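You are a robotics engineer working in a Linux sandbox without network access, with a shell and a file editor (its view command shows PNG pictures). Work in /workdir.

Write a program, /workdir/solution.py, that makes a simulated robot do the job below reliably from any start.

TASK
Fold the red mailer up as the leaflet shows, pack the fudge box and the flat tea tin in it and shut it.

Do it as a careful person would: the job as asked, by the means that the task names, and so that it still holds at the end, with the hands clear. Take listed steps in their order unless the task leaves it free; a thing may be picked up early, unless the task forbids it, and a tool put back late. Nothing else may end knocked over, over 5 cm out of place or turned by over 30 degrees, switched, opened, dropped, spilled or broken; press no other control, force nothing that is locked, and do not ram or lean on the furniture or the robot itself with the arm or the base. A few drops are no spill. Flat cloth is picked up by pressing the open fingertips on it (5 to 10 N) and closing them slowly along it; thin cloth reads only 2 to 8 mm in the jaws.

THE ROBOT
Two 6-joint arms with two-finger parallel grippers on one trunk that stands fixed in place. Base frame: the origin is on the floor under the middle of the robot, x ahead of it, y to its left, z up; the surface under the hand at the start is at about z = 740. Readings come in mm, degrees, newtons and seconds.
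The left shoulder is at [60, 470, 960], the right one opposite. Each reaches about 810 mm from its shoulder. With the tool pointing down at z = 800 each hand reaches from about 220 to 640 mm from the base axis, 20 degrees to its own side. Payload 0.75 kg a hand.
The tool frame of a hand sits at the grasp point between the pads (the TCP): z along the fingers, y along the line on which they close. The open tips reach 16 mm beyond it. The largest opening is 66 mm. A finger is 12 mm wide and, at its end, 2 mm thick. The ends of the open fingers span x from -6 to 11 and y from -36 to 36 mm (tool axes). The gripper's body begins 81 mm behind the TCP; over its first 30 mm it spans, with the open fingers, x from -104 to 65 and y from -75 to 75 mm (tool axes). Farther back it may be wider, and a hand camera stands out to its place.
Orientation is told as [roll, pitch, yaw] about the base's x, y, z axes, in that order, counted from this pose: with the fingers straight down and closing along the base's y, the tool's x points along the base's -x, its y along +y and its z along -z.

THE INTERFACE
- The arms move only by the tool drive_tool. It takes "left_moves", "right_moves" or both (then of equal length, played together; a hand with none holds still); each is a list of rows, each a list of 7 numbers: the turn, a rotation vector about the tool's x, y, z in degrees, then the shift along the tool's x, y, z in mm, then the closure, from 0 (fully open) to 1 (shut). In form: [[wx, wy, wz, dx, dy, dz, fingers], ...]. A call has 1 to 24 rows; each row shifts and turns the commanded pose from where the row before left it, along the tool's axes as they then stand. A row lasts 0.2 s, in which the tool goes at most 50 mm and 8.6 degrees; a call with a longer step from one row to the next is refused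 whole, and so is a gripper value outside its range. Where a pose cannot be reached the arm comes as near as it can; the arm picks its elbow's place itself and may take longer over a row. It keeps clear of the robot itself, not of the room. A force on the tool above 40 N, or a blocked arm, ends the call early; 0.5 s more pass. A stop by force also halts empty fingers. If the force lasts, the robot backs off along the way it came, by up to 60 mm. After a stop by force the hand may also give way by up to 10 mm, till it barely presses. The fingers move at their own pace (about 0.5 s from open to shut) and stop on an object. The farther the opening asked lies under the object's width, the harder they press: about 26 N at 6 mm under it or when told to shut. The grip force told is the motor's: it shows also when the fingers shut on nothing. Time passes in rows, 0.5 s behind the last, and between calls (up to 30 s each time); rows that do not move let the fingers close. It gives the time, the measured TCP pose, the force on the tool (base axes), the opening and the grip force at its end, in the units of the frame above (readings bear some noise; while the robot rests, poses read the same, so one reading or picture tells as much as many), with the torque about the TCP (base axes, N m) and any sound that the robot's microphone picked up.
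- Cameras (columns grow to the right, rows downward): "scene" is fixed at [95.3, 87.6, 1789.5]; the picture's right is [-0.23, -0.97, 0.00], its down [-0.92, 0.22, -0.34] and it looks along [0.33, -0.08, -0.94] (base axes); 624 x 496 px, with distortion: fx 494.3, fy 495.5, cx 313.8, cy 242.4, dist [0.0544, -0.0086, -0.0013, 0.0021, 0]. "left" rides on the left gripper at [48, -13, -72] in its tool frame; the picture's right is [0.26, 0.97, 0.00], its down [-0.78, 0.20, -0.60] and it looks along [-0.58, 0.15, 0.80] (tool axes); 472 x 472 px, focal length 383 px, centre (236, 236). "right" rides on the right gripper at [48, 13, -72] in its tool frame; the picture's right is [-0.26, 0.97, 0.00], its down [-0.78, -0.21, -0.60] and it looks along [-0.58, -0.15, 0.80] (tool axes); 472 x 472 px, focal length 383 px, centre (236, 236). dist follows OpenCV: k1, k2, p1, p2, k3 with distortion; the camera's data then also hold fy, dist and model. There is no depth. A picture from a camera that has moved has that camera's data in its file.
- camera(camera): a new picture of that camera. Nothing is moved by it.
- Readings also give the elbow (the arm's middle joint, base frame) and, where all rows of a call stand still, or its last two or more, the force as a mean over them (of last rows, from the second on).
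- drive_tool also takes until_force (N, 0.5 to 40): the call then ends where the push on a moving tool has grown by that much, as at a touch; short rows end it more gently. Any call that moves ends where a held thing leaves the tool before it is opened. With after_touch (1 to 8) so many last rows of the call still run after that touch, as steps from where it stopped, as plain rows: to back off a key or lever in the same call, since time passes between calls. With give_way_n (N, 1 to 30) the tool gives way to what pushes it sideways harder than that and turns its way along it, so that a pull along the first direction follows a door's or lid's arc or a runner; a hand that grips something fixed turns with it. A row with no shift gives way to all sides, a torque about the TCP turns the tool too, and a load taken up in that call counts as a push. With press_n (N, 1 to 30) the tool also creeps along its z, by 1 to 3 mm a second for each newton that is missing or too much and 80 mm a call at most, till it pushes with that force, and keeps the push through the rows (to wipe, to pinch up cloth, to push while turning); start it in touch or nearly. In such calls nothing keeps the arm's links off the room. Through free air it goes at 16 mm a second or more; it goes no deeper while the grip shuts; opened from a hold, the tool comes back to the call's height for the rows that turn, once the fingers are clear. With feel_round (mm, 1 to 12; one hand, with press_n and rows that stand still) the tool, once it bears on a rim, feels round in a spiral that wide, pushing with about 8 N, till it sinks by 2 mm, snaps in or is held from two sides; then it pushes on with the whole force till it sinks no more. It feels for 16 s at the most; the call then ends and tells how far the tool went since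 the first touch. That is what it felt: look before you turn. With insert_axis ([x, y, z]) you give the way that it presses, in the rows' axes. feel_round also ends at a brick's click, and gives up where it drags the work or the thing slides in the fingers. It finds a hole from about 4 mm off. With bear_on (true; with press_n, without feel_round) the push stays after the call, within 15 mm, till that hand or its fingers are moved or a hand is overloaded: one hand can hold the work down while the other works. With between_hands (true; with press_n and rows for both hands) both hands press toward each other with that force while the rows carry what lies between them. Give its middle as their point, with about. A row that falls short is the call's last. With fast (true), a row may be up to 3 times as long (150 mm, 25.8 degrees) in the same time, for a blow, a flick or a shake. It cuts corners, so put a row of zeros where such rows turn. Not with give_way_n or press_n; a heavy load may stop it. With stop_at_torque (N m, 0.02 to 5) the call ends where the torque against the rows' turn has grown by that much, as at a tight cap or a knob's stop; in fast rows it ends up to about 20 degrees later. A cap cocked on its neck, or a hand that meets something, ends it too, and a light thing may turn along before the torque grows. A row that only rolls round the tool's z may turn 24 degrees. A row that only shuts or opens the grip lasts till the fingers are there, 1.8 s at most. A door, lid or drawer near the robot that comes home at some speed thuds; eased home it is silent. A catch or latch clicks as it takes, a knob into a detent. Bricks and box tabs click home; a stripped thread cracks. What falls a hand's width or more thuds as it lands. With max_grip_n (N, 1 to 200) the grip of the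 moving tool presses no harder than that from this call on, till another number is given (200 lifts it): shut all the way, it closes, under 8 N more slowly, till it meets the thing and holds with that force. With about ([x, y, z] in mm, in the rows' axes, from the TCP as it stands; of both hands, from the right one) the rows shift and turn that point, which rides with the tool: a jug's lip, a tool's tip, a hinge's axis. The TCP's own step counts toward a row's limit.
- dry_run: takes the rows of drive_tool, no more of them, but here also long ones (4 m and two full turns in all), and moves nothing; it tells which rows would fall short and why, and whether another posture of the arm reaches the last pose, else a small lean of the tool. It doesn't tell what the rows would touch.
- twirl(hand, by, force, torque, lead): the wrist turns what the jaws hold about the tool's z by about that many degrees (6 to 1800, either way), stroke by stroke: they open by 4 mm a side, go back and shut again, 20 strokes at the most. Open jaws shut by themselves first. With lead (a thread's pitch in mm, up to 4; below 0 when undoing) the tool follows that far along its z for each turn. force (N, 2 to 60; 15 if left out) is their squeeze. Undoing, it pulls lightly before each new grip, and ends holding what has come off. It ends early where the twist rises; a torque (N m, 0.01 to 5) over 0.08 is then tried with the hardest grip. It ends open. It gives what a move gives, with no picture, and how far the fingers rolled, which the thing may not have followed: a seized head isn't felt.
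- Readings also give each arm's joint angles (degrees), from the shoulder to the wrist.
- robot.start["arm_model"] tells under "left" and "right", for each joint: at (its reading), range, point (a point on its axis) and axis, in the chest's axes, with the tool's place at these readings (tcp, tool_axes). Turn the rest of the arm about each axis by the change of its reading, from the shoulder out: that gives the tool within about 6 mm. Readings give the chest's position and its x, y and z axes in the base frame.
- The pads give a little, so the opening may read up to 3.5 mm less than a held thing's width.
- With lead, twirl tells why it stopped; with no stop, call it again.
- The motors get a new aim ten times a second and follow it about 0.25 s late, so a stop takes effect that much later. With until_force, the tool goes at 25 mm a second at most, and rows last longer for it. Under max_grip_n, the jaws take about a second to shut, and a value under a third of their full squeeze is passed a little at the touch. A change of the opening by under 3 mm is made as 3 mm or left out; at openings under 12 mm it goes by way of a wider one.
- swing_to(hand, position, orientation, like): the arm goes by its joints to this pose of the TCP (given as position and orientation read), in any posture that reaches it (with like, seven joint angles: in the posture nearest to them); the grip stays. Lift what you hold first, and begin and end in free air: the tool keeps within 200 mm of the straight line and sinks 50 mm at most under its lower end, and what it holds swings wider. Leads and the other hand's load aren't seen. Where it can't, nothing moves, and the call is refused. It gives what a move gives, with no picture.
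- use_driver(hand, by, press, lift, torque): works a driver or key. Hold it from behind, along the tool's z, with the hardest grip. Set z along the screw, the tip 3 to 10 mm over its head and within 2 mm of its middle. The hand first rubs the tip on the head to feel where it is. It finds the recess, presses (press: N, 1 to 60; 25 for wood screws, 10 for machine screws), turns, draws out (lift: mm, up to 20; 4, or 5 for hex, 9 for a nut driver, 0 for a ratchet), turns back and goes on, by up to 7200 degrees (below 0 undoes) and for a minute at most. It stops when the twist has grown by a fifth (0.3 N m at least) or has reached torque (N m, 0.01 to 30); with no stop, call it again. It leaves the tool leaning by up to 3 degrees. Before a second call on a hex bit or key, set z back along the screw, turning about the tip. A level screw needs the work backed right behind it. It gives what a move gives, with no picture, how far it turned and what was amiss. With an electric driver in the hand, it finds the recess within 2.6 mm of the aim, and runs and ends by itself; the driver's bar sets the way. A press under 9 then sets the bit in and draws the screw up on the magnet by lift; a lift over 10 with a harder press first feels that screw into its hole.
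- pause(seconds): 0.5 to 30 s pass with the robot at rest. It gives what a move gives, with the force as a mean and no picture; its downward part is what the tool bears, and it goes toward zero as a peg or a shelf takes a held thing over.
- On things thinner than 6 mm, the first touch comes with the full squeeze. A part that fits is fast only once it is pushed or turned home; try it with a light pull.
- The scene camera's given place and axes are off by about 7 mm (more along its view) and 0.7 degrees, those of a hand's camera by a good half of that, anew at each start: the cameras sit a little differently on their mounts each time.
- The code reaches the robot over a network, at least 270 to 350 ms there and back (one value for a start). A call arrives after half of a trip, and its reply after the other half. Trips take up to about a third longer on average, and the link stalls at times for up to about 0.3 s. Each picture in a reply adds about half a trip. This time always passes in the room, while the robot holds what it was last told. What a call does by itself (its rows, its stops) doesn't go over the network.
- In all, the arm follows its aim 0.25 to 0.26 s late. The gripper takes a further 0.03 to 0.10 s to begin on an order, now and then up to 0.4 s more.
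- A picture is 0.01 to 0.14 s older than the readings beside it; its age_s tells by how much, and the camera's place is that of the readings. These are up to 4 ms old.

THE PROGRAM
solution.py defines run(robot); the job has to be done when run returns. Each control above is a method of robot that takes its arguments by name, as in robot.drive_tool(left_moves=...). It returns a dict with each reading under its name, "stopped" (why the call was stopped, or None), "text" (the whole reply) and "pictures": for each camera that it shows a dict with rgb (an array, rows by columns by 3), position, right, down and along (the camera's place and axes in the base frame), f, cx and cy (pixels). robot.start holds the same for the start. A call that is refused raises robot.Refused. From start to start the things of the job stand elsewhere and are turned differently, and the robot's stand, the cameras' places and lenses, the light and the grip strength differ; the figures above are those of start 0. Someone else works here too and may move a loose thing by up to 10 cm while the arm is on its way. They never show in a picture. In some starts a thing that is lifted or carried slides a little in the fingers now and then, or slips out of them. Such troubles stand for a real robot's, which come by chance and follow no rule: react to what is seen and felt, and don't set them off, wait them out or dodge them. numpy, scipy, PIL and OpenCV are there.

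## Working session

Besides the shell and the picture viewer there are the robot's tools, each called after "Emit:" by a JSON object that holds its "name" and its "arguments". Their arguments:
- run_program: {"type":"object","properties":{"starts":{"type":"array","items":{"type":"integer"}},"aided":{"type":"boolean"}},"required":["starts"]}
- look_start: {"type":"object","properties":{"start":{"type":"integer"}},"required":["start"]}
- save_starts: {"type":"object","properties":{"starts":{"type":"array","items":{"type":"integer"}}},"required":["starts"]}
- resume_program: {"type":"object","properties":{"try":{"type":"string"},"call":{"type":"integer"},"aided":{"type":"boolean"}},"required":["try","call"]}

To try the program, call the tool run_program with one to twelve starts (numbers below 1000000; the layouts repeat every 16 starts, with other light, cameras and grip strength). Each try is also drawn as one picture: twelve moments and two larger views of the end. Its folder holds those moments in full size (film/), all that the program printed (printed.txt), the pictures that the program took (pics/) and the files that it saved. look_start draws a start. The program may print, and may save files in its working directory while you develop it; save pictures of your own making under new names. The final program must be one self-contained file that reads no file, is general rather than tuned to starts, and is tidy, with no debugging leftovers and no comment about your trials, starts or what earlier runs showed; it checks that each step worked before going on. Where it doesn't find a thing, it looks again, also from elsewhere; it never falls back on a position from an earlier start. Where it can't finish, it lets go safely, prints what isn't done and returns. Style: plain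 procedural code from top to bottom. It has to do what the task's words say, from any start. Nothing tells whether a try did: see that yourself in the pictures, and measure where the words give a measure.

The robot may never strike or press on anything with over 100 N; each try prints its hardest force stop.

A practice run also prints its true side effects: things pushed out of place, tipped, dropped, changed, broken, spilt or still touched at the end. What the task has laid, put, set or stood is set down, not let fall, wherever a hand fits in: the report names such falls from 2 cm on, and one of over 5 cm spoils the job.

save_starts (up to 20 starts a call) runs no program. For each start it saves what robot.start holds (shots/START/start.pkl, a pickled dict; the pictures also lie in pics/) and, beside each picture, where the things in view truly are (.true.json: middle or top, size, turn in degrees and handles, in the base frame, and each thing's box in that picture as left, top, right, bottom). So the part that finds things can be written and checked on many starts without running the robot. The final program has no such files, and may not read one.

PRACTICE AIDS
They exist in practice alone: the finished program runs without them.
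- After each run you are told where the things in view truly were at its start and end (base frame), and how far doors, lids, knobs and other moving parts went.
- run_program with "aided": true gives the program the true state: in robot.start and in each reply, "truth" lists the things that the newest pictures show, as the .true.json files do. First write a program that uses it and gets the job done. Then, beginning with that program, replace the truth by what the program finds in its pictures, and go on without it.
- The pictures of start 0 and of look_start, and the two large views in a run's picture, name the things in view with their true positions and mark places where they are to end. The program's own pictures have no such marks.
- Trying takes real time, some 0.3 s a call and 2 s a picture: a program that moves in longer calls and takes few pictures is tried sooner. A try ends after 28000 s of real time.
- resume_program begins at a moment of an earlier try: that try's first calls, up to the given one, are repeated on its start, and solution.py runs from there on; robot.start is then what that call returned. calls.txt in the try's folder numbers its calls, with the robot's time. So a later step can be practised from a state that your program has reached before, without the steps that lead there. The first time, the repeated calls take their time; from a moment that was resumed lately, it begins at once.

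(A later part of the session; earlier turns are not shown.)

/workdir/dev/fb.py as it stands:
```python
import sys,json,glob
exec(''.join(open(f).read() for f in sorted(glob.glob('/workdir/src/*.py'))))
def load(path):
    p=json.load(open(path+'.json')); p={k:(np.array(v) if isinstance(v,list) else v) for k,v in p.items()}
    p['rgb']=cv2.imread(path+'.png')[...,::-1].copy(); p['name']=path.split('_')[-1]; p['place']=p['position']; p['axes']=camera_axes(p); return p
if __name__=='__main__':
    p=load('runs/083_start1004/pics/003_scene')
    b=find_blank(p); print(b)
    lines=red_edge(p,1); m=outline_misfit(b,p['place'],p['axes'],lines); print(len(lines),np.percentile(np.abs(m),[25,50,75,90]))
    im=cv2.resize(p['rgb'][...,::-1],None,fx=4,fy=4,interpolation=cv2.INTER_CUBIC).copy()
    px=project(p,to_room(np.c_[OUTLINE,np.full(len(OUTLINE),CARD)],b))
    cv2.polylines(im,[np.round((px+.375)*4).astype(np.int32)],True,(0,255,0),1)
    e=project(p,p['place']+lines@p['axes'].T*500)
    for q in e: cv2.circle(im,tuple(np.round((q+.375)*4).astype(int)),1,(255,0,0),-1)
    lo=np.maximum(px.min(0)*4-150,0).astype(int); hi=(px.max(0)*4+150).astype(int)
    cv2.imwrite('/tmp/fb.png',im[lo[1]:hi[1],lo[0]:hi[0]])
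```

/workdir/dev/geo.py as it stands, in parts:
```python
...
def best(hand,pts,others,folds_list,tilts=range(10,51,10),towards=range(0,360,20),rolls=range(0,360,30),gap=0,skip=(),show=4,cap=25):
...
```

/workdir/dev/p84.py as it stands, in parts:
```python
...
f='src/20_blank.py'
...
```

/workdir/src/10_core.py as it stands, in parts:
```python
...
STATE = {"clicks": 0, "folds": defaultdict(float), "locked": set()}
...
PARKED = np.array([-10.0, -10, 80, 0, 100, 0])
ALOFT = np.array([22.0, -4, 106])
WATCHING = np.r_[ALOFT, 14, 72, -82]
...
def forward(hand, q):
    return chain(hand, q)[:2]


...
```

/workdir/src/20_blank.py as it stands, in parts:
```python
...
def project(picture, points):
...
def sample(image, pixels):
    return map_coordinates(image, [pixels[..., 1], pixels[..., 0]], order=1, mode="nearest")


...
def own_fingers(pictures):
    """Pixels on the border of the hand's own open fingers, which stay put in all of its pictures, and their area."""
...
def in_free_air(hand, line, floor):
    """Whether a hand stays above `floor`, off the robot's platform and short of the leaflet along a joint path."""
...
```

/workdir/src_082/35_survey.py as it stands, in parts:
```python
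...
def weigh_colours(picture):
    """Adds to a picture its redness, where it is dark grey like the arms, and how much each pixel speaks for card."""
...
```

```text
truly, at the end (base frame, mm): red mailer right wall top middle [390.0, -89.0, 799.0], turned to 93.4 degrees (shut 90.0, open 0.0); red mailer left wall top middle [384.0, 82.0, 799.0], turned to 92.7 degrees (shut 90.0, open 0.0); red mailer right outer wall middle [390.0, -92.0, 771.0], turned to 89.5 degrees (shut 90.0, open 0.0); red mailer left outer wall middle [384.0, 85.0, 771.0], turned to 89.5 degrees (shut 90.0, open 0.0); red mailer right lid wing middle [391.0, -81.0, 776.0], turned to 88.9 degrees (shut 90.0, open 0.0); red mailer right inner wall middle [390.0, -85.0, 771.0], turned to 85.9 degrees (shut 90.0, open 0.0); red mailer left lid wing middle [385.0, 74.0, 776.0], turned to 88.9 degrees (shut 90.0, open 0.0); red mailer left inner wall middle [384.0, 78.0, 771.0], turned to 86.6 degrees (shut 90.0, open 0.0); red mailer lid middle [388.0, -4.0, 797.0], turned to 91.4 degrees (shut 90.0, open 0.0); red mailer front wall middle [335.0, -5.0, 770.0], turned to 89.3 degrees (shut 90.0, open 0.0); red mailer tuck flap middle [338.0, -5.0, 769.0], turned to 88.1 degrees (shut 90.0, open 0.0); red mailer back wall middle [438.0, -2.0, 771.0], turned to 91.1 degrees (shut 90.0, open 0.0)
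truly, parts that move: red mailer front wall turns from 90 (shut) to 0 (open) degrees: 0 at the start, -0.2 to 145.4 on the way, 89.3 at the end; red mailer left front ear turns from 90 (shut) to 0 (open) degrees: -0 at the start, -24.2 to 167.7 on the way, 89.4 at the end; red mailer right lid wing turns from 90 (shut) to 0 (open) degrees: 0 at the start, 0 to 167.3 on the way, 88.9 at the end; red mailer right front ear turns from 90 (shut) to 0 (open) degrees: -0 at the start, -25.4 to 165.4 on the way, 89.4 at the end; red mailer lid turns from 90 (shut) to 0 (open) degrees: -0 at the start, -21.5 to 91.5 on the way, 91.4 at the end; red mailer tuck flap turns from 90 (shut) to 0 (open) degrees: -0 at the start, -0 to 130.6 on the way, 88.1 at the end; red mailer right back ear turns from 90 (shut) to 0 (open) degrees: 0 at the start, -30.3 to 165 on the way, 89.4 at the end; red mailer back wall turns from 90 (shut) to 0 (open) degrees: -0 at the start, -0.1 to 144.6 on the way, 91.1 at the end
The mailer is folded, packed and shut.

start 2060: the program ran to its end; ended at 478 s after 198 calls; force stops 0; side effects: none; picture: runs/091_start2060/film.png
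truly, at the start (base frame, mm): red mailer middle [372.0, -49.0, 741.0], turned -102.0 degrees; fudge box middle [351.0, 414.0, 748.0], turned 106.0 degrees; red mailer inside top [376.0, -50.0, 743.0], turned -102.0 degrees; flat tea tin middle [360.0, -397.0, 748.0], turned 118.0 degrees; red mailer right inner wall middle [334.0, -226.0, 741.0], turned to -0.0 degrees (shut 90.0, open 0.0); red mailer right wall top middle [341.0, -196.0, 741.0], turned to -0.0 degrees (shut 90.0, open 0.0); red mailer right outer wall middle [348.0, -164.0, 741.0], turned to -0.0 degrees (shut 90.0, open 0.0); red mailer right back ear middle [427.0, -171.0, 741.0], turned to 0.0 degrees (shut 90.0, open 0.0); red mailer right front ear middle [272.0, -138.0, 741.0], turned to -0.0 degrees (shut 90.0, open 0.0); red mailer right lid wing middle [508.0, -179.0, 741.0], turned to 0.0 degrees (shut 90.0, open 0.0); red mailer back wall middle [451.0, -66.0, 741.0], turned to -0.0 degrees (shut 90.0, open 0.0); red mailer left front ear middle [318.0, 72.0, 741.0], turned to -0.0 degrees (shut 90.0, open 0.0); red mailer front wall middle [294.0, -32.0, 741.0], turned to 0.0 degrees (shut 90.0, open 0.0); red mailer lid middle [528.0, -83.0, 741.0], turned to -0.0 degrees (shut 90.0, open 0.0); red mailer left wall top middle [404.0, 97.0, 741.0], turned to -0.0 degrees (shut 90.0, open 0.0); red mailer left outer wall middle [397.0, 66.0, 741.0], turned to -0.0 degrees (shut 90.0, open 0.0)
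truly, at the end (base frame, mm): red mailer middle [372.0, -49.0, 741.0], turned -102.0 degrees; fudge box middle [351.0, 414.0, 748.0], turned 106.0 degrees; red mailer inside top [376.0, -50.0, 743.0], turned -102.0 degrees; flat tea tin middle [360.0, -397.0, 748.0], turned 118.0 degrees; red mailer right inner wall middle [334.0, -226.0, 741.0], turned to -0.0 degrees (shut 90.0, open 0.0); red mailer right wall top middle [341.0, -196.0, 741.0], turned to -0.0 degrees (shut 90.0, open 0.0); red mailer right back ear middle [427.0, -171.0, 741.0], turned to 0.0 degrees (shut 90.0, open 0.0); red mailer right outer wall middle [348.0, -164.0, 741.0], turned to -0.0 degrees (shut 90.0, open 0.0); red mailer right lid wing middle [508.0, -179.0, 741.0], turned to 0.0 degrees (shut 90.0, open 0.0); red mailer left inner wall middle [411.0, 128.0, 741.0], turned to -0.0 degrees (shut 90.0, open 0.0); red mailer right front ear middle [272.0, -138.0, 741.0], turned to -0.0 degrees (shut 90.0, open 0.0); red mailer left wall top middle [404.0, 97.0, 741.0], turned to -0.0 degrees (shut 90.0, open 0.0); red mailer left front ear middle [318.0, 72.0, 741.0], turned to -0.0 degrees (shut 90.0, open 0.0); red mailer left outer wall middle [397.0, 66.0, 741.0], turned to -0.0 degrees (shut 90.0, open 0.0); red mailer back wall middle [451.0, -66.0, 741.0], turned to -0.0 degrees (shut 90.0, open 0.0); red mailer lid middle [528.0, -83.0, 741.0], turned to -0.0 degrees (shut 90.0, open 0.0)
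truly, parts that move: red mailer right inner wall turns from 90 (shut) to 0 (open) degrees: -0 at the start, -0 to -0 on the way, -0 at the end; red mailer right wall top turns from 90 (shut) to 0 (open) degrees: -0 at the start, -0 to -0 on the way, -0 at the end; red mailer right outer wall turns from 90 (shut) to 0 (open) degrees: -0 at the start, -0 to -0 on the way, -0 at the end; red mailer right back ear turns from 90 (shut) to 0 (open) degrees: 0 at the start, 0 to 0 on the way, 0 at the end; red mailer right front ear turns from 90 (shut) to 0 (open) degrees: -0 at the start, -0 to -0 on the way, -0 at the end; red mailer right lid wing turns from 90 (shut) to 0 (open) degrees: 0 at the start, 0 to 0 on the way, 0 at the end; red mailer back wall turns from 90 (shut) to 0 (open) degrees: -0 at the start, -0 to -0 on the way, -0 at the end; red mailer left front ear turns from 90 (shut) to 0 (open) degrees: -0 at the start, -0 to -0 on the way, -0 at the end
Not yet done: clearing room round the mailer, since the flat tea tin is not to be seen.
Not yet done: clearing room round the mailer, since the flat tea tin is not to be seen.
Not yet done: clearing room round the mailer, since the flat tea tin is not to be seen.
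Not yet done: clearing room round the mailer, since the flat tea tin is not to be seen.
Not yet done: clearing room round the mailer, since the flat tea tin is not to be seen.
Giving up: clearing room round the mailer has not worked. Not done: clearing room round the mailer; standing the front wall up; standing the back wall up; folding the right ears in; folding the left ears in; clearing room round the mailer; rolling the right side wall in; rolling the left side wall in; packing the fudge box; packing the flat tea tin; folding the lid's right flaps; folding the lid's left flaps; shutting the lid.

start 2063: the program ran to its end; ended at 1751 s after 632 calls; force stops 0; side effects: none; picture: runs/091_start2063/film.png
truly, at the start (base frame, mm): red mailer middle [369.0, -40.0, 741.0], turned -163.0 degrees; fudge box middle [386.0, 332.0, 748.0], turned -158.0 degrees; red mailer inside top [370.0, -44.0, 743.0], turned -163.0 degrees; flat tea tin middle [349.0, -436.0, 748.0], turned -16.0 degrees; red mailer left front ear middle [448.0, 67.0, 741.0], turned to -0.0 degrees (shut 90.0, open 0.0); red mailer front wall middle [345.0, 37.0, 741.0], turned to 0.0 degrees (shut 90.0, open 0.0); red mailer left outer wall middle [481.0, -5.0, 741.0], turned to -0.0 degrees (shut 90.0, open 0.0); red mailer left wall top middle [512.0, 4.0, 741.0], turned to -0.0 degrees (shut 90.0, open 0.0); red mailer left inner wall middle [542.0, 13.0, 741.0], turned to -0.0 degrees (shut 90.0, open 0.0); red mailer right front ear middle [243.0, 4.0, 741.0], turned to -0.0 degrees (shut 90.0, open 0.0); red mailer tuck flap middle [438.0, -264.0, 741.0], turned to -0.0 degrees (shut 90.0, open 0.0); red mailer lid middle [416.0, -192.0, 741.0], turned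 to -0.0 degrees (shut 90.0, open 0.0); red mailer right lid wing middle [322.0, -221.0, 741.0], turned to 0.0 degrees (shut 90.0, open 0.0); red mailer left back ear middle [495.0, -84.0, 741.0], turned to 0.0 degrees (shut 90.0, open 0.0); red mailer right outer wall middle [256.0, -74.0, 741.0], turned to -0.0 degrees (shut 90.0, open 0.0); red mailer left lid wing middle [509.0, -164.0, 741.0], turned to 0.0 degrees (shut 90.0, open 0.0)
truly, at the end (base frame, mm): red mailer left wall top middle [382.0, 86.0, 799.0], turned to 92.8 degrees (shut 90.0, open 0.0); red mailer right wall top middle [395.0, -84.0, 799.0], turned to 93.3 degrees (shut 90.0, open 0.0); red mailer left outer wall middle [382.0, 89.0, 771.0], turned to 89.5 degrees (shut 90.0, open 0.0); red mailer right outer wall middle [395.0, -87.0, 771.0], turned to 89.5 degrees (shut 90.0, open 0.0); red mailer left lid wing middle [384.0, 78.0, 776.0], turned to 88.9 degrees (shut 90.0, open 0.0); red mailer left inner wall middle [382.0, 82.0, 771.0], turned to 86.4 degrees (shut 90.0, open 0.0); red mailer right lid wing middle [396.0, -76.0, 776.0], turned to 88.9 degrees (shut 90.0, open 0.0); red mailer right inner wall middle [395.0, -80.0, 771.0], turned to 86.0 degrees (shut 90.0, open 0.0); red mailer lid middle [389.0, 1.0, 797.0], turned to 91.4 degrees (shut 90.0, open 0.0); red mailer front wall middle [337.0, -3.0, 770.0], turned to 89.2 degrees (shut 90.0, open 0.0); red mailer tuck flap middle [340.0, -3.0, 769.0], turned to 88.2 degrees (shut 90.0, open 0.0); red mailer back wall middle [439.0, 5.0, 771.0], turned to 91.2 degrees (shut 90.0, open 0.0)
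truly, parts that move: red mailer left front ear turns from 90 (shut) to 0 (open) degrees: -0 at the start, -26.4 to 168.9 on the way, 89.4 at the end; red mailer front wall turns from 90 (shut) to 0 (open) degrees: 0 at the start, -0.3 to 146 on the way, 89.2 at the end; red mailer left outer wall turns from 90 (shut) to 0 (open) degrees: -0 at the start, -3.7 to 90.5 on the way, 89.5 at the end; red mailer left wall top turns from 90 (shut) to 0 (open) degrees: -0 at the start, -4 to 94.9 on the way, 92.8 at the end; red mailer left inner wall turns from 90 (shut) to 0 (open) degrees: -0 at the start, -0.1 to 109.4 on the way, 86.4 at the end; red mailer right front ear turns from 90 (shut) to 0 (open) degrees: -0 at the start, -25.8 to 165.5 on the way, 89.4 at the end; red mailer tuck flap turns from 90 (shut) to 0 (open) degrees: -0 at the start, -0 to 129.1 on the way, 88.2 at the end; red mailer lid turns from 90 (shut) to 0 (open) degrees: -0 at the start, -23.2 to 91.4 on the way, 91.4 at the end
The mailer is folded, packed and shut.

start 2034: the program ran to its end; ended at 1727 s after 632 calls; force stops 0; side effects: none; picture: runs/091_start2034/film.png
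truly, at the start (base frame, mm): red mailer middle [398.0, -40.0, 741.0], turned -17.0 degrees; fudge box middle [325.0, 394.0, 748.0], turned 12.0 degrees; red mailer inside top [399.0, -36.0, 743.0], turned -17.0 degrees; flat tea tin middle [418.0, -250.0, 748.0], turned 36.0 degrees; red mailer front wall middle [375.0, -117.0, 741.0], turned to 0.0 degrees (shut 90.0, open 0.0); red mailer left front ear middle [272.0, -85.0, 741.0], turned to -0.0 degrees (shut 90.0, open 0.0); red mailer left outer wall middle [285.0, -6.0, 741.0], turned to -0.0 degrees (shut 90.0, open 0.0); red mailer left wall top middle [254.0, 3.0, 741.0], turned to -0.0 degrees (shut 90.0, open 0.0); red mailer left back ear middle [318.0, 66.0, 741.0], turned to 0.0 degrees (shut 90.0, open 0.0); red mailer right front ear middle [478.0, -147.0, 741.0], turned to -0.0 degrees (shut 90.0, open 0.0); red mailer left lid wing middle [350.0, 141.0, 741.0], turned to 0.0 degrees (shut 90.0, open 0.0); red mailer left inner wall middle [224.0, 12.0, 741.0], turned to -0.0 degrees (shut 90.0, open 0.0); red mailer back wall middle [421.0, 37.0, 741.0], turned to -0.0 degrees (shut 90.0, open 0.0); red mailer right outer wall middle [510.0, -74.0, 741.0], turned to -0.0 degrees (shut 90.0, open 0.0); red mailer right wall top middle [541.0, -84.0, 741.0], turned to -0.0 degrees (shut 90.0, open 0.0); red mailer lid middle [444.0, 112.0, 741.0], turned to -0.0 degrees (shut 90.0, open 0.0)
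truly, at the end (base frame, mm): red mailer right wall top middle [380.0, -92.0, 799.0], turned to 93.2 degrees (shut 90.0, open 0.0); red mailer left wall top middle [384.0, 79.0, 799.0], turned to 93.3 degrees (shut 90.0, open 0.0); red mailer right outer wall middle [380.0, -95.0, 771.0], turned to 89.5 degrees (shut 90.0, open 0.0); red mailer left outer wall middle [384.0, 82.0, 771.0], turned to 89.5 degrees (shut 90.0, open 0.0); red mailer right lid wing middle [381.0, -84.0, 776.0], turned to 88.9 degrees (shut 90.0, open 0.0); red mailer right inner wall middle [380.0, -88.0, 771.0], turned to 86.1 degrees (shut 90.0, open 0.0); red mailer left lid wing middle [385.0, 71.0, 776.0], turned to 88.9 degrees (shut 90.0, open 0.0); red mailer left inner wall middle [384.0, 75.0, 771.0], turned to 86.0 degrees (shut 90.0, open 0.0); red mailer lid middle [382.0, -6.0, 797.0], turned to 91.3 degrees (shut 90.0, open 0.0); red mailer front wall middle [330.0, -5.0, 770.0], turned to 89.2 degrees (shut 90.0, open 0.0); red mailer back wall middle [433.0, -8.0, 771.0], turned to 91.2 degrees (shut 90.0, open 0.0)
truly, parts that move: red mailer front wall turns from 90 (shut) to 0 (open) degrees: 0 at the start, 0 to 146.2 on the way, 89.2 at the end; red mailer left front ear turns from 90 (shut) to 0 (open) degrees: -0 at the start, -27.2 to 168.7 on the way, 89.4 at the end; red mailer left outer wall turns from 90 (shut) to 0 (open) degrees: -0 at the start, -3.7 to 90.5 on the way, 89.5 at the end; red mailer left wall top turns from 90 (shut) to 0 (open) degrees: -0 at the start, -0.3 to 99.4 on the way, 93.3 at the end; red mailer left back ear turns from 90 (shut) to 0 (open) degrees: 0 at the start, -24 to 159.7 on the way, 89.4 at the end; red mailer right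 front ear turns from 90 (shut) to 0 (open) degrees: -0 at the start, -25.9 to 164.9 on the way, 89.4 at the end; red mailer left lid wing turns from 90 (shut) to 0 (open) degrees: 0 at the start, -2.1 to 163.1 on the way, 88.9 at the end; red mailer left inner wall turns from 90 (shut) to 0 (open) degrees: -0 at the start, -0.1 to 110 on the way, 86 at the end
Not yet done: packing the flat tea tin, since the flat tea tin is no longer where it was.
The mailer is folded, packed and shut.

start 1007: the program ran to its end; ended at 1720 s after 622 calls; force stops 1, the hardest at 40 N; side effects: none; picture: runs/091_start1007/film.png
truly, at the start (base frame, mm): red mailer middle [369.0, -40.0, 741.0], turned -163.0 degrees; fudge box middle [386.0, 332.0, 748.0], turned -158.0 degrees; red mailer inside top [370.0, -44.0, 743.0], turned -163.0 degrees; flat tea tin middle [349.0, -436.0, 748.0], turned -16.0 degrees; red mailer lid middle [416.0, -192.0, 741.0], turned to -0.0 degrees (shut 90.0, open 0.0); red mailer right lid wing middle [322.0, -221.0, 741.0], turned to 0.0 degrees (shut 90.0, open 0.0); red mailer back wall middle [392.0, -117.0, 741.0], turned to -0.0 degrees (shut 90.0, open 0.0); red mailer right back ear middle [289.0, -147.0, 741.0], turned to 0.0 degrees (shut 90.0, open 0.0); red mailer tuck flap middle [438.0, -264.0, 741.0], turned to -0.0 degrees (shut 90.0, open 0.0); red mailer left lid wing middle [509.0, -164.0, 741.0], turned to 0.0 degrees (shut 90.0, open 0.0); red mailer front wall middle [345.0, 37.0, 741.0], turned to 0.0 degrees (shut 90.0, open 0.0); red mailer left back ear middle [495.0, -84.0, 741.0], turned to 0.0 degrees (shut 90.0, open 0.0); red mailer right outer wall middle [256.0, -74.0, 741.0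], turned to -0.0 degrees (shut 90.0, open 0.0); red mailer left front ear middle [448.0, 67.0, 741.0], turned to -0.0 degrees (shut 90.0, open 0.0); red mailer right wall top middle [225.0, -84.0, 741.0], turned to -0.0 degrees (shut 90.0, open 0.0); red mailer right front ear middle [243.0, 4.0, 741.0], turned to -0.0 degrees (shut 90.0, open 0.0)
truly, at the end (base frame, mm): red mailer right wall top middle [387.0, -88.0, 799.0], turned to 92.5 degrees (shut 90.0, open 0.0); red mailer left wall top middle [383.0, 82.0, 799.0], turned to 91.3 degrees (shut 90.0, open 0.0); red mailer right outer wall middle [387.0, -92.0, 771.0], turned to 89.5 degrees (shut 90.0, open 0.0); red mailer left outer wall middle [383.0, 85.0, 771.0], turned to 89.5 degrees (shut 90.0, open 0.0); red mailer right lid wing middle [388.0, -81.0, 776.0], turned to 88.9 degrees (shut 90.0, open 0.0); red mailer left lid wing middle [385.0, 74.0, 776.0], turned to 89.4 degrees (shut 90.0, open 0.0); red mailer right inner wall middle [387.0, -85.0, 771.0], turned to 86.8 degrees (shut 90.0, open 0.0); red mailer left inner wall middle [384.0, 78.0, 771.0], turned to 88.0 degrees (shut 90.0, open 0.0); red mailer lid middle [386.0, -3.0, 797.0], turned to 91.3 degrees (shut 90.0, open 0.0); red mailer front wall middle [334.0, -4.0, 770.0], turned to 89.2 degrees (shut 90.0, open 0.0); red mailer back wall middle [436.0, -2.0, 771.0], turned to 91.2 degrees (shut 90.0, open 0.0)
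truly, parts that move: red mailer lid turns from 90 (shut) to 0 (open) degrees: -0 at the start, -24.8 to 91.4 on the way, 91.3 at the end; red mailer right lid wing turns from 90 (shut) to 0 (open) degrees: 0 at the start, -0.1 to 162.6 on the way, 88.9 at the end; red mailer back wall turns from 90 (shut) to 0 (open) degrees: -0 at the start, -0.1 to 145.3 on the way, 91.2 at the end; red mailer right back ear turns from 90 (shut) to 0 (open) degrees: 0 at the start, -31.5 to 163 on the way, 89.4 at the end; red mailer tuck flap turns from 90 (shut) to 0 (open) degrees: -0 at the start, -0 to 120.6 on the way, 88.2 at the end; red mailer left lid wing turns from 90 (shut) to 0 (open) degrees: 0 at the start, -0.9 to 162.7 on the way, 89.4 at the end; red mailer front wall turns from 90 (shut) to 0 (open) degrees: 0 at the start, 0 to 146.1 on the way, 89.2 at the end; red mailer left back ear turns from 90 (shut) to 0 (open) degrees: 0 at the start, -24.1 to 159.8 on the way, 89.4 at the end
Not yet done: rolling the left side wall in, since a move was stopped (stopped in row 4 (left hand): the force on the tool passed its limit at 40 N (the readings are from after the stop); the commanded pose is now the measured one).
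The mailer is folded, packed and shut.

start 1006: the program ran to its end; ended at 1713 s after 599 calls; force stops 0; side effects: none; picture: runs/091_start1006/film.png
truly, at the start (base frame, mm): red mailer middle [375.0, 67.0, 741.0], turned -101.0 degrees; fudge box middle [428.0, 332.0, 748.0], turned 9.0 degrees; red mailer inside top [379.0, 67.0, 743.0], turned -101.0 degrees; flat tea tin middle [418.0, -258.0, 748.0], turned -52.0 degrees; red mailer left outer wall middle [397.0, 183.0, 741.0], turned to -0.0 degrees (shut 90.0, open 0.0); red mailer left wall top middle [403.0, 215.0, 741.0], turned to -0.0 degrees (shut 90.0, open 0.0); red mailer left front ear middle [317.0, 188.0, 741.0], turned to -0.0 degrees (shut 90.0, open 0.0); red mailer left inner wall middle [408.0, 246.0, 741.0], turned to -0.0 degrees (shut 90.0, open 0.0); red mailer left back ear middle [472.0, 158.0, 741.0], turned to 0.0 degrees (shut 90.0, open 0.0); red mailer front wall middle [296.0, 82.0, 741.0], turned to 0.0 degrees (shut 90.0, open 0.0); red mailer back wall middle [454.0, 53.0, 741.0], turned to -0.0 degrees (shut 90.0, open 0.0); red mailer left lid wing middle [550.0, 134.0, 741.0], turned to 0.0 degrees (shut 90.0, open 0.0); red mailer right inner wall middle [341.0, -111.0, 741.0], turned to -0.0 degrees (shut 90.0, open 0.0); red mailer lid middle [531.0, 38.0, 741.0], turned to -0.0 degrees (shut 90.0, open 0.0); red mailer right front ear middle [277.0, -23.0, 741.0], turned to -0.0 degrees (shut 90.0, open 0.0); red mailer right wall top middle [347.0, -80.0, 741.0], turned to -0.0 degrees (shut 90.0, open 0.0)
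truly, at the end (base frame, mm): red mailer right wall top middle [386.0, -86.0, 799.0], turned to 93.4 degrees (shut 90.0, open 0.0); red mailer left wall top middle [384.0, 85.0, 799.0], turned to 93.3 degrees (shut 90.0, open 0.0); red mailer right outer wall middle [386.0, -89.0, 771.0], turned to 89.5 degrees (shut 90.0, open 0.0); red mailer left outer wall middle [384.0, 88.0, 771.0], turned to 89.5 degrees (shut 90.0, open 0.0); red mailer right lid wing middle [386.0, -78.0, 776.0], turned to 88.9 degrees (shut 90.0, open 0.0); red mailer right inner wall middle [385.0, -82.0, 771.0], turned to 85.9 degrees (shut 90.0, open 0.0); red mailer left lid wing middle [385.0, 77.0, 776.0], turned to 88.9 degrees (shut 90.0, open 0.0); red mailer left inner wall middle [384.0, 81.0, 771.0], turned to 85.9 degrees (shut 90.0, open 0.0); red mailer lid middle [385.0, -1.0, 797.0], turned to 91.4 degrees (shut 90.0, open 0.0); red mailer front wall middle [333.0, -1.0, 770.0], turned to 89.2 degrees (shut 90.0, open 0.0); red mailer tuck flap middle [336.0, -1.0, 770.0], turned to 88.2 degrees (shut 90.0, open 0.0); red mailer back wall middle [436.0, 0.0, 771.0], turned to 91.2 degrees (shut 90.0, open 0.0)
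truly, parts that move: red mailer left outer wall turns from 90 (shut) to 0 (open) degrees: -0 at the start, -1.8 to 90.5 on the way, 89.5 at the end; red mailer left wall top turns from 90 (shut) to 0 (open) degrees: -0 at the start, -3.5 to 98 on the way, 93.3 at the end; red mailer left front ear turns from 90 (shut) to 0 (open) degrees: -0 at the start, -25.1 to 166.8 on the way, 89.4 at the end; red mailer left inner wall turns from 90 (shut) to 0 (open) degrees: -0 at the start, -0 to 109.1 on the way, 85.9 at the end; red mailer left back ear turns from 90 (shut) to 0 (open) degrees: 0 at the start, -22.4 to 162.6 on the way, 89.4 at the end; red mailer front wall turns from 90 (shut) to 0 (open) degrees: 0 at the start, 0 to 145.7 on the way, 89.2 at the end; red mailer back wall turns from 90 (shut) to 0 (open) degrees: -0 at the start, -0.1 to 144.6 on the way, 91.2 at the end; red mailer left lid wing turns from 90 (shut) to 0 (open) degrees: 0 at the start, -0.7 to 161.6 on the way, 88.9 at the end
Not yet done: packing the flat tea tin, since the flat tea tin is no longer where it was.
The mailer is folded, packed and shut.

start 1002: the program ran to its end; ended at 1985 s after 722 calls; force stops 4, the hardest at 44 N; side effects: none; picture: runs/091_start1002/film.png
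truly, at the start (base frame, mm): red mailer middle [366.0, -89.0, 741.0], turned -137.0 degrees; fudge box middle [296.0, 330.0, 748.0], turned -81.0 degrees; red mailer inside top [369.0, -92.0, 743.0], turned -137.0 degrees; flat tea tin middle [267.0, -403.0, 748.0], turned 108.0 degrees; red mailer left front ear middle [390.0, 42.0, 741.0], turned to -0.0 degrees (shut 90.0, open 0.0); red mailer front wall middle [311.0, -30.0, 741.0], turned to 0.0 degrees (shut 90.0, open 0.0); red mailer left outer wall middle [452.0, -9.0, 741.0], turned to -0.0 degrees (shut 90.0, open 0.0); red mailer left wall top middle [475.0, 13.0, 741.0], turned to -0.0 degrees (shut 90.0, open 0.0); red mailer left inner wall middle [498.0, 35.0, 741.0], turned to -0.0 degrees (shut 90.0, open 0.0); red mailer right lid wing middle [403.0, -273.0, 741.0], turned to 0.0 degrees (shut 90.0, open 0.0); red mailer right front ear middle [233.0, -104.0, 741.0], turned to -0.0 degrees (shut 90.0, open 0.0); red mailer right back ear middle [341.0, -220.0, 741.0], turned to 0.0 degrees (shut 90.0, open 0.0); red mailer left back ear middle [498.0, -73.0, 741.0], turned to 0.0 degrees (shut 90.0, open 0.0); red mailer lid middle [475.0, -205.0, 741.0], turned to -0.0 degrees (shut 90.0, open 0.0); red mailer tuck flap middle [526.0, -260.0, 741.0], turned to -0.0 degrees (shut 90.0, open 0.0); red mailer back wall middle [421.0, -148.0, 741.0], turned to -0.0 degrees (shut 90.0, open 0.0)
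truly, at the end (base frame, mm): red mailer right wall top middle [390.0, -93.0, 799.0], turned to 93.9 degrees (shut 90.0, open 0.0); red mailer left wall top middle [385.0, 77.0, 799.0], turned to 92.8 degrees (shut 90.0, open 0.0); red mailer right outer wall middle [390.0, -96.0, 771.0], turned to 89.5 degrees (shut 90.0, open 0.0); red mailer right lid wing middle [390.0, -85.0, 776.0], turned to 89.1 degrees (shut 90.0, open 0.0); red mailer right inner wall middle [390.0, -89.0, 771.0], turned to 85.4 degrees (shut 90.0, open 0.0); red mailer left outer wall middle [385.0, 81.0, 771.0], turned to 89.5 degrees (shut 90.0, open 0.0); red mailer left lid wing middle [386.0, 70.0, 776.0], turned to 88.9 degrees (shut 90.0, open 0.0); red mailer left inner wall middle [385.0, 74.0, 771.0], turned to 86.5 degrees (shut 90.0, open 0.0); red mailer lid middle [388.0, -8.0, 797.0], turned to 91.3 degrees (shut 90.0, open 0.0); red mailer front wall middle [335.0, -9.0, 770.0], turned to 89.2 degrees (shut 90.0, open 0.0); red mailer tuck flap middle [338.0, -9.0, 770.0], turned to 88.2 degrees (shut 90.0, open 0.0); red mailer back wall middle [438.0, -6.0, 771.0], turned to 91.2 degrees (shut 90.0, open 0.0)
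truly, parts that move: red mailer left front ear turns from 90 (shut) to 0 (open) degrees: -0 at the start, -30 to 168 on the way, 89.4 at the end; red mailer front wall turns from 90 (shut) to 0 (open) degrees: 0 at the start, 0 to 146.9 on the way, 89.2 at the end; red mailer left outer wall turns from 90 (shut) to 0 (open) degrees: -0 at the start, -3.4 to 90.5 on the way, 89.5 at the end; red mailer left wall top turns from 90 (shut) to 0 (open) degrees: -0 at the start, -3.7 to 98 on the way, 92.8 at the end; red mailer left inner wall turns from 90 (shut) to 0 (open) degrees: -0 at the start, -0 to 109.4 on the way, 86.5 at the end; red mailer right lid wing turns from 90 (shut) to 0 (open) degrees: 0 at the start, 0 to 163.6 on the way, 89.1 at the end; red mailer right front ear turns from 90 (shut) to 0 (open) degrees: -0 at the start, -27.4 to 166.8 on the way, 89.4 at the end; red mailer right back ear turns from 90 (shut) to 0 (open) degrees: 0 at the start, -32.3 to 159.9 on the way, 89.4 at the end
The flat mailer has stuck on its way.
Not yet done: standing the front wall up, since a move was stopped (stopped in row 4 (right hand): the force on the tool passed its limit at 40 N (the readings are from after the stop); the commanded pose is now the measured one).
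Not yet done: standing the front wall up, since a move was stopped (stopped in row 8 (right hand): the force on the tool passed its limit at 40 N (the readings are from after the stop); the commanded pose is now the measured one).
Not yet done: standing the front wall up, since a move was stopped (stopped in row 4 (left hand): the force on the tool passed its limit at 44 N (the readings are from after the stop); the commanded pose is now the measured one).
The mailer is folded, packed and shut.
```

```bash
cd /workdir && for s in 1004 2091 2083 2003 2011 2095 2060 2063 2034; do echo "== $s"; grep -E "^   \.\. (blank|misfit|fitted)" runs/091_start$s/log.txt | head -3 | cut -c1-200; done; for s in 2083 2060; do echo == $s; grep -E '\*\*' runs/091_start$s/log.txt | head -22; done
```

```text
== 1004
   .. blank [ 348.3  -63.7 -105.8] [ 372.3  -29.9 -102. ] True
   .. fitted [ 366.6  -50.4 -102.5] true [ 372.4  -49.3 -102. ] offsets [ 0.9 -0.1  0.5 -1.1 -0.4  4.7] [-1.6  0.1 -0.6  2.9  4.  -0.7]
   .. misfit [0.5 0.7 0.6 0.8 0.4 1.1 0.6 0.9 0.9 0.6 0.5 0.6 0.8 1.3 0.4 0.7]
== 2091
   .. blank [ 416.2   92.2 -146.8] [ 416.2   92.2 -146.8] True
   .. fitted [ 388.8   82.6 -145.4] true [ 398.   80. -146.] offsets [ 0.8  0.2  0.1 -3.1  2.7 -0.8] [ 0.8 -0.3  0.6 -0.8  0.4 -3.4]
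   .. misfit [0.3 0.6 0.6 0.7 0.5 0.9 0.7 0.8 1.2 0.9 0.7 0.6 0.6 0.7 0.3 0.8 1.3]
== 2083
   .. blank [ 375.    99.4 -153.6] [ 374.7   99.  -153.6] True
   .. fitted [ 385.8   88.5 -153.4] true [ 381.   89. -154.] offsets [-0.3 -0.3  0.4  0.5 -1.8 -1.3] [ 2.   0.4 -0.7 -4.4 -1.9  4.8]
   .. misfit [0.4 0.8 0.5 1.  0.4 0.5 0.5 0.5 0.6 0.7 0.5 1.5 0.8 0.5 0.5 0.5 1.1]
== 2003
   .. blank [ 377.6   87.4 -152.9] [ 377.7   87.7 -152.9] True
   .. fitted [ 385.2   89.1 -153.3] true [ 381.   89. -154.] offsets [-0.2 -0.2  0.5  0.5 -1.8 -1.3] [ 2.1  0.3 -0.7 -4.5 -1.9  4.9]
   .. misfit [0.4 0.7 0.7 0.5 0.4 0.6 0.5 0.5 0.8 0.5 1.1 0.4 0.4 0.4 0.5]
== 2011
   .. blank [ 405.4   32.4 -141. ] [ 404.1   72.7 -146.4] False
   .. blank [ 406.2   32.7 -141.1] [ 404.1   72.6 -146.4] False
   .. blank [ 405.2   28.9 -140.4] [ 404.1   72.7 -146.4] False
== 2095
   .. blank [ 394.8  -28.8 -162.7] [ 394.9  -28.7 -162.7] True
   .. fitted [ 364.6  -37.9 -162.8] true [ 369.  -40. -163.] offsets [ 1.9  0.4 -0.  -5.2 -0.2 -1.4] [-0.4 -0.1 -0.1  1.8  1.1 -0.4]
   .. misfit [0.3 0.9 0.8 0.8 1.2 0.8 0.8 0.5 0.9 0.8 0.8 0.5 0.4 0.7 0.9 0.6 1.7]
== 2060
   .. blank [ 369.1  -58.  -102.1] [ 371.2  -59.4 -101.8] False
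   .. blank [ 368.2  -63.4 -101.8] [ 371.2  -59.6 -101.8] True
   .. fitted [ 365.8  -51.4 -102.6] true [ 372.  -49. -102.] offsets [ 1.  -0.   0.4 -1.  -0.4  4.9] [-1.6 -0.2 -0.2  3.   3.9 -0.5]
== 2063
   .. blank [ 332.8  -14.6 -162.4] [ 332.8  -14.6 -162.4] True
   .. fitted [ 363.5  -38.  -162.8] true [ 369.  -40. -163.] offsets [ 2.   0.3 -0.  -5.2 -0.  -1.4] [-0.3 -0.2  0.   1.9  1.1 -0.3]
   .. misfit [0.2 0.7 0.7 0.7 0.6 1.  0.6 3.8 0.8 0.5 0.6 0.4 0.4 0.5 0.9 0.7]
== 2034
   .. blank [403.1 -42.7 -17.1] [402.7 -42.9 -16.9] True
   .. fitted [399.3 -37.5 -16.4] true [398. -40. -17.] offsets [-0.4 -0.1  0.1  0.   0.4  6.1] [-1.2 -0.1 -0.8  4.2  1.5 -0.8]
   .. misfit [0.4 0.7 0.5 0.6 0.5 0.5 0.5 0.5 0.7 1.  0.4 0.5 0.7 0.8 1.1 0.8]
== 2083
   ** 54 fudge scene top 757.0 0.38 [ 542.2 -463.5  272.9] [421.0, 300.0, 748.0] -4.0
   ** 55 fudge left top 757.0 0.31 [590.1 428.2  90.2] [421.0, 300.0, 748.0] -4.0
   ** 56 fudge right top 757.0 0.38 [ 643.  -515.3  272.2] [421.0, 300.0, 748.0] -4.0
   ** 57 fudge scene top 757.0 0.39 [ 542.4 -464.   273.1] [421.0, 300.0, 748.0] -4.0
   ** 58 fudge left top 757.0 0.32 [591.6 540.9 271.1] [421.0, 300.0, 748.0] -4.0
   ** 59 fudge right top 757.0 0.35 [ 637.6 -508.5  277.9] [421.0, 300.0, 748.0] -4.0
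   ** 63 fudge scene top 757.0 0.73 [425.3 300.6 355.9] [421.0, 300.0, 748.0] -4.0
   ** 65 fudge left top 757.0 0.74 [425.6 300.9 355.8] [421.0, 300.0, 748.0] -4.0
   ** 67 fudge left top 757.0 0.68 [426.1 300.3 356. ] [421.0, 300.0, 748.0] -4.0
   ** 77 fudge scene top 757.0 0.38 [ 542.4 -465.4  272.8] [417.0, 386.0, 748.0] 7.0
   ** 78 fudge left top 757.0 0.29 [589.5 485.4  89.2]
   ** 79 fudge right top 757.0 0.39 [ 555.1 -488.7  272.8]
   ** 80 fudge scene top 757.0 0.40 [ 542.2 -464.1  272.7]
   ** 81 fudge left top 757.0 0.31 [588.7 537.1 270.5]
   ** 82 fudge right top 757.0 0.40 [ 552.5 -489.3  272.6]
   ** 85 fudge scene top 757.0 0.44 [ 630.2 -479.1  277.9]
   ** 86 fudge left top 757.0 0.41 [ 198.9 -398.1  269.9]
   ** 87 fudge right top 757.0 0.74 [422.5 390.6 367.3] [417.0, 386.0, 748.0] 7.0
   ** 90 flat  scene top 757.0 0.48 [ 395.7 -223.5  190.6] [393.0, -224.0, 748.0] 11.0
   ** 91 flat  left top 757.0 0.08 [601.1 497.4 281.2] [393.0, -224.0, 748.0] 11.0
   ** 92 flat  right top 757.0 0.12 [ 633.3 -413.3  273.2] [393.0, -224.0, 748.0] 11.0
   ** 93 flat  scene top 757.0 0.48 [ 395.7 -223.5  190.3] [393.0, -224.0, 748.0] 11.0
== 2060
   ** 97 fudge scene top 757.0 0.73 [347.3 412.7 465.4] [351.0, 414.0, 748.0] 106.0
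   ** 98 flat  scene top 757.0 0.37 [329.4 150.3 253.3] [360.0, -397.0, 748.0] 118.0
   ** 99 flat  left top 757.0 0.10 [653.4 463.  225. ] [360.0, -397.0, 748.0] 118.0
   ** 100 flat  right top 757.0 0.12 [ 627.9 -517.4  455.7]
   ** 101 flat  scene top 757.0 0.38 [329.5 150.5 253.1]
   ** 102 flat  left top 757.0 0.14 [686.4 309.8 184.3]
   ** 103 flat  right top 757.0 0.13 [ 615.7 -438.8  261.4]
   ** 108 flat  scene top 757.0 0.37 [329.4 150.7 253.1]
   ** 109 flat  left top 757.0 0.44 [ 351.  -403.5  476. ] [360.0, -397.0, 748.0] 118.0
   ** 110 flat  right top 757.0 0.39 [473.6  87.4 442.3] [360.0, -397.0, 748.0] 118.0
   ** 120 fudge scene top 757.0 0.73 [347.3 412.7 105.4] [351.0, 414.0, 748.0] 106.0
   ** 121 flat  scene top 757.0 0.38 [329.3 150.3  73.3] [360.0, -397.0, 748.0] 118.0
   ** 122 flat  left top 757.0 0.09 [594.  489.8  99.9]
   ** 123 flat  right top 757.0 0.08 [ 440.4 -615.7  181.4]
   ** 124 flat  scene top 757.0 0.38 [329.4 150.6  73. ]
   ** 125 flat  left top 757.0 0.12 [659.9 303.9 180.5]
   ** 126 flat  right top 757.0 0.11 [ 616.1 -495.9  288.6]
   ** 129 flat  scene top 757.0 0.37 [329.4 150.5  72.7]
   ** 130 flat  left top 757.0 0.44 [ 351.5 -405.1  476.1] [360.0, -397.0, 748.0] 118.0
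   ** 131 flat  right top 757.0 0.39 [474.7  86.7 442.1] [360.0, -397.0, 748.0] 118.0
   ** 141 fudge scene top 757.0 0.73 [347.3 412.7 465.4] [351.0, 414.0, 748.0] 106.0
   ** 142 flat  scene top 757.0 0.37 [329.3 150.4 253.3] [360.0, -397.0, 748.0] 118.0
```

```bash
cd /workdir && python3 - <<'E'
import cv2,numpy as np
ims=[cv2.resize(cv2.imread(f'runs/091_start{s}/composite.png'),None,fx=.8,fy=.8,interpolation=cv2.INTER_AREA) for s in (2011,2083,2060,1004,2091,1007)]
cv2.imwrite('/tmp/m.png',np.vstack([np.hstack(ims[i:i+3]) for i in (0,3)]))
E
```

```text
[ WARN:0@0.017] global loadsave.cpp:275 findDecoder imread_('runs/091_start2011/composite.png'): can't open/read file: check file path/integrity
Traceback (most recent call last):
  File "<stdin>", line 2, in <module>
cv2.error: OpenCV(4.12.0) /io/opencv/modules/imgproc/src/resize.cpp:4208: error: (-215:Assertion failed) !ssize.empty() in function 'resize'
```

View /tmp/m.png

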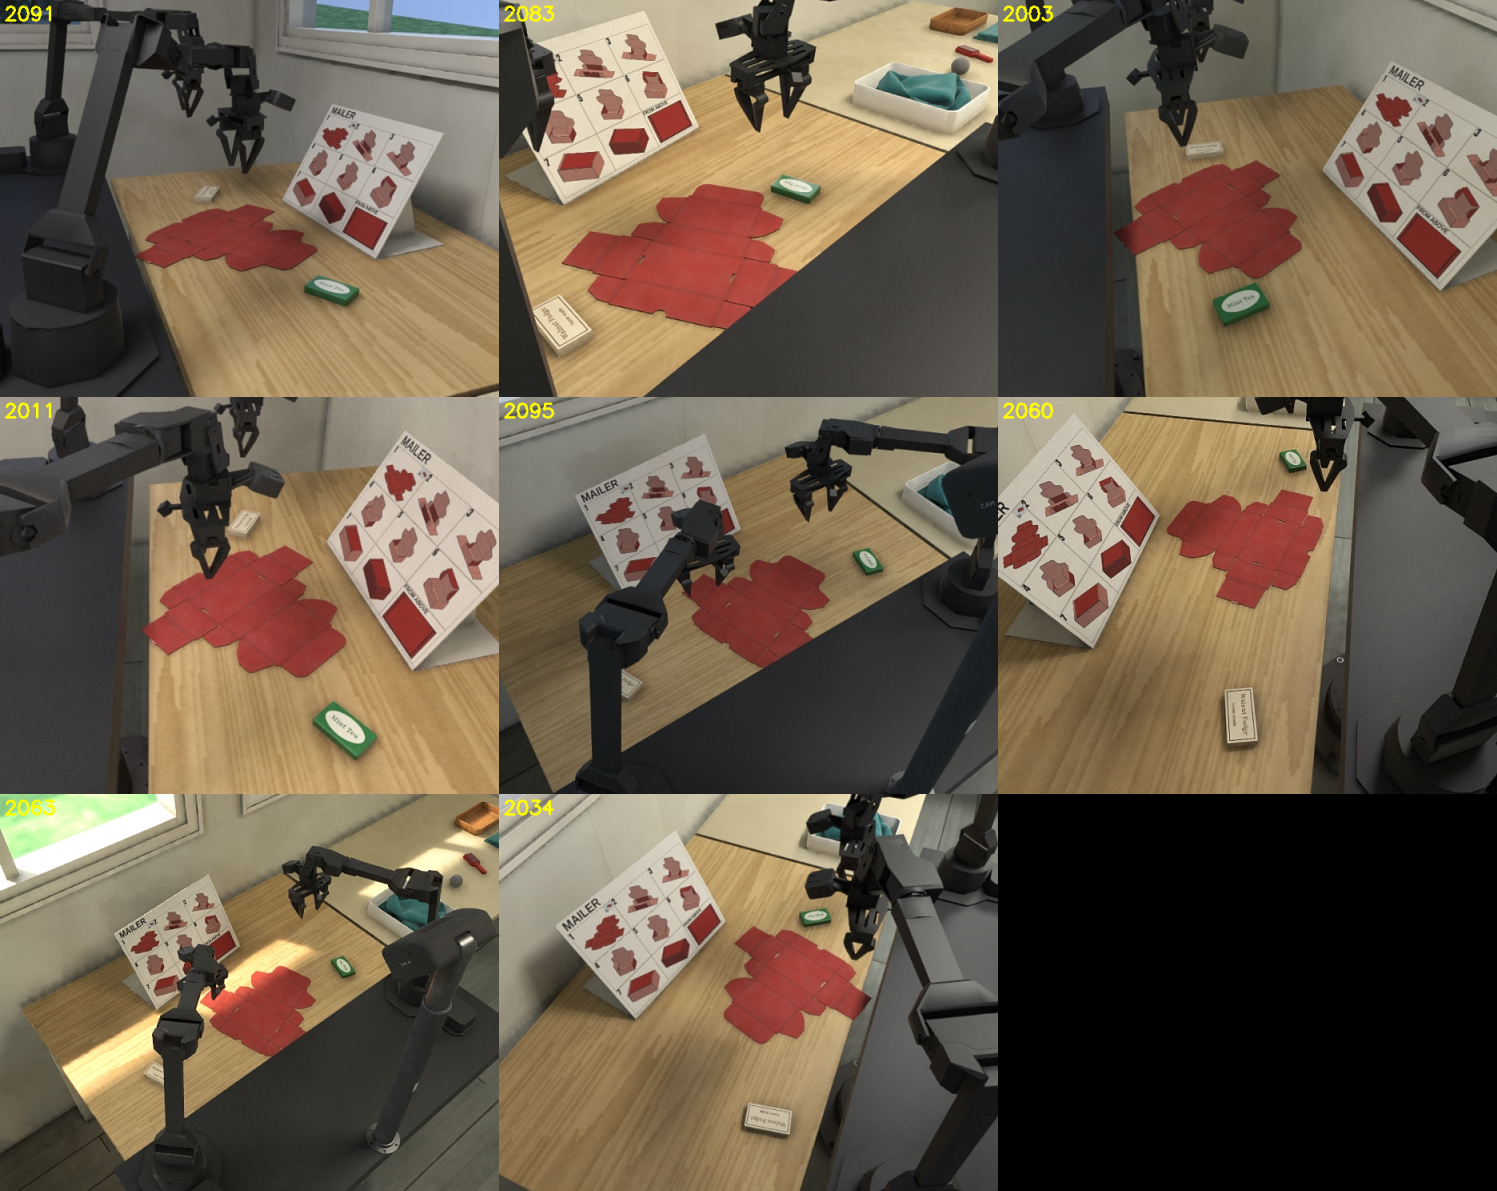

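```bash
cd /workdir && cat > /tmp/a.py <<'E'
exec(open('dev/fb.py').read().split("if __name__")[0])
import pickle
np.set_printoptions(precision=1,suppress=True)
def has_moved(before, after):
    for picture in (before, after):
        weigh_colours(picture)
    accord = before["card"] * after["card"]
    hidden = cv2.dilate(np.uint8(accord == 0), np.ones((7, 7)))
    return np.sum((accord < -0.5) & (hidden == 0))
for d in sorted(glob.glob('runs/091_*')):
    fs=sorted(f[:-4] for f in glob.glob(d+'/pics/0[0-7]*_scene.png'))
    a=load(fs[1]); b=load(fs[2]); c=load(fs[17])
    out=[has_moved(a,b),has_moved(a,c)]
    for k in (1,2,3):
        e=dict(c,rgb=np.roll(c['rgb'],k,1)); out.append(has_moved(a,e))
    print(d[-4:],fs[1][-9:],fs[2][-9:],fs[17][-9:],np.array(out))
# scanning posture
sc,views,box,st=pickle.load(open('runs/091_start1004/calib.pkl','rb')); STATE.update(st)
h='left'; rng=np.random.default_rng(0); best=[]
G=np.stack(np.meshgrid(np.arange(230,571,20),np.arange(180,521,20)),-1).reshape(-1,2); G=np.c_[G,np.full(len(G),757)]
fing=own_fingers(views[h])[1]
def cover(q):
    p,ax=forward(h,q); pic=dict(views[h][0],place=p+ax@STATE[h]['lens'],axes=ax@STATE[h]['view']); px=project(pic,G)
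    ok=np.all((px>10)&(px<462),1); ok&=sample(fing.astype(float),px)<.5
    d=G-pic['place']; tilt=np.degrees(np.arccos(-d[:,2]/np.linalg.norm(d,axis=1)))
    return (ok&(tilt<42)).mean(),pic['place'],p
for _ in range(30000):
    q=np.array([rng.uniform(-10,35),rng.uniform(-25,15),rng.uniform(55,105),rng.uniform(-50,50),rng.uniform(50,118),rng.choice([0,-82,-45])]).round()
    if not in_free_air(h,[q],960): continue
    c,pl,p=cover(q); best.append((c-np.abs(q-np.r_[ALOFT,0,90,q[5]]).sum()/2000,c,q,pl,p))
best.sort(key=lambda t:-t[0])
for r in (0,-45,-82):
    for t in [t for t in best if t[2][5]==r][:3]: print(round(t[1],2),*t[2:])
print(cover(PARKED),cover(WATCHING))
E
python3 /tmp/a.py
```

```text
1002 003_scene 004_scene 056_scene [  0   0  71 420 758]
1004 003_scene 006_scene 063_scene [  0   0   6 178 322]
1006 003_scene 004_scene 060_scene [  0   0  35 436 966]
1007 003_scene 004_scene 059_scene [  0   0  18 307 590]
2003 003_scene 004_scene 056_scene [  0   0   0 109 287]
2011 003_scene 006_scene 059_scene [  0   0   0  60 135]
2034 003_scene 004_scene 059_scene [  0   0   0 150 379]
2060 003_scene 004_scene 057_scene [  0   0   6 285 549]
2063 003_scene 004_scene 060_scene [  0   0  20 260 544]
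2083 003_scene 004_scene 059_scene [  0   0   2 218 481]
2091 003_scene 004_scene 059_scene [  0   0   0  84 252]
2095 003_scene 004_scene 058_scene [  0   0   2 222 538]
0.96 [ -1.  -7.  99.  20. 111.   0.] [ 289.7  427.  1167.3] [ 306.2  410.5 1082. ]
0.94 [ 13. -16. 103.   8. 102.   0.] [ 254.8  395.4 1165.7] [ 290.9  388.8 1085.3]
0.97 [ -8. -12.  99.  23. 116.   0.] [ 265.7  450.1 1196.2] [ 284.8  430.8 1112. ]
0.96 [ 33. -24. 101. -17. 113. -45.] [ 221.   428.8 1219.9] [ 247.5  412.3 1137.1]
0.95 [ 30. -24. 103. -22. 111. -45.] [ 228.6  444.  1214.8] [ 259.5  435.5 1132.4]
0.94 [ 19. -15.  99. -18. 114. -45.] [ 263.6  457.2 1201.8] [ 282.6  453.  1115.6]
1.0 [ 13. -23.  92. -14. 107. -82.] [ 273.2  495.5 1252.7] [ 294.5  463.3 1173.2]
1.0 [ 25. -21.  90. -22. 109. -82.] [ 281.1  461.2 1265.4] [ 298.9  436.6 1182.3]
1.0 [ 24. -19.  91. -29. 110. -82.] [ 289.5  471.8 1264.4] [ 307.2  459.5 1178.7]
(np.float64(0.12037037037037036), array([ 321.4,  502.7, 1235. ]), array([ 378.7,  526.2, 1171.8])) (np.float64(0.2006172839506173), array([ 366.1,  361.6, 1065.5]), array([ 371.4,  294.6, 1008. ]))
```

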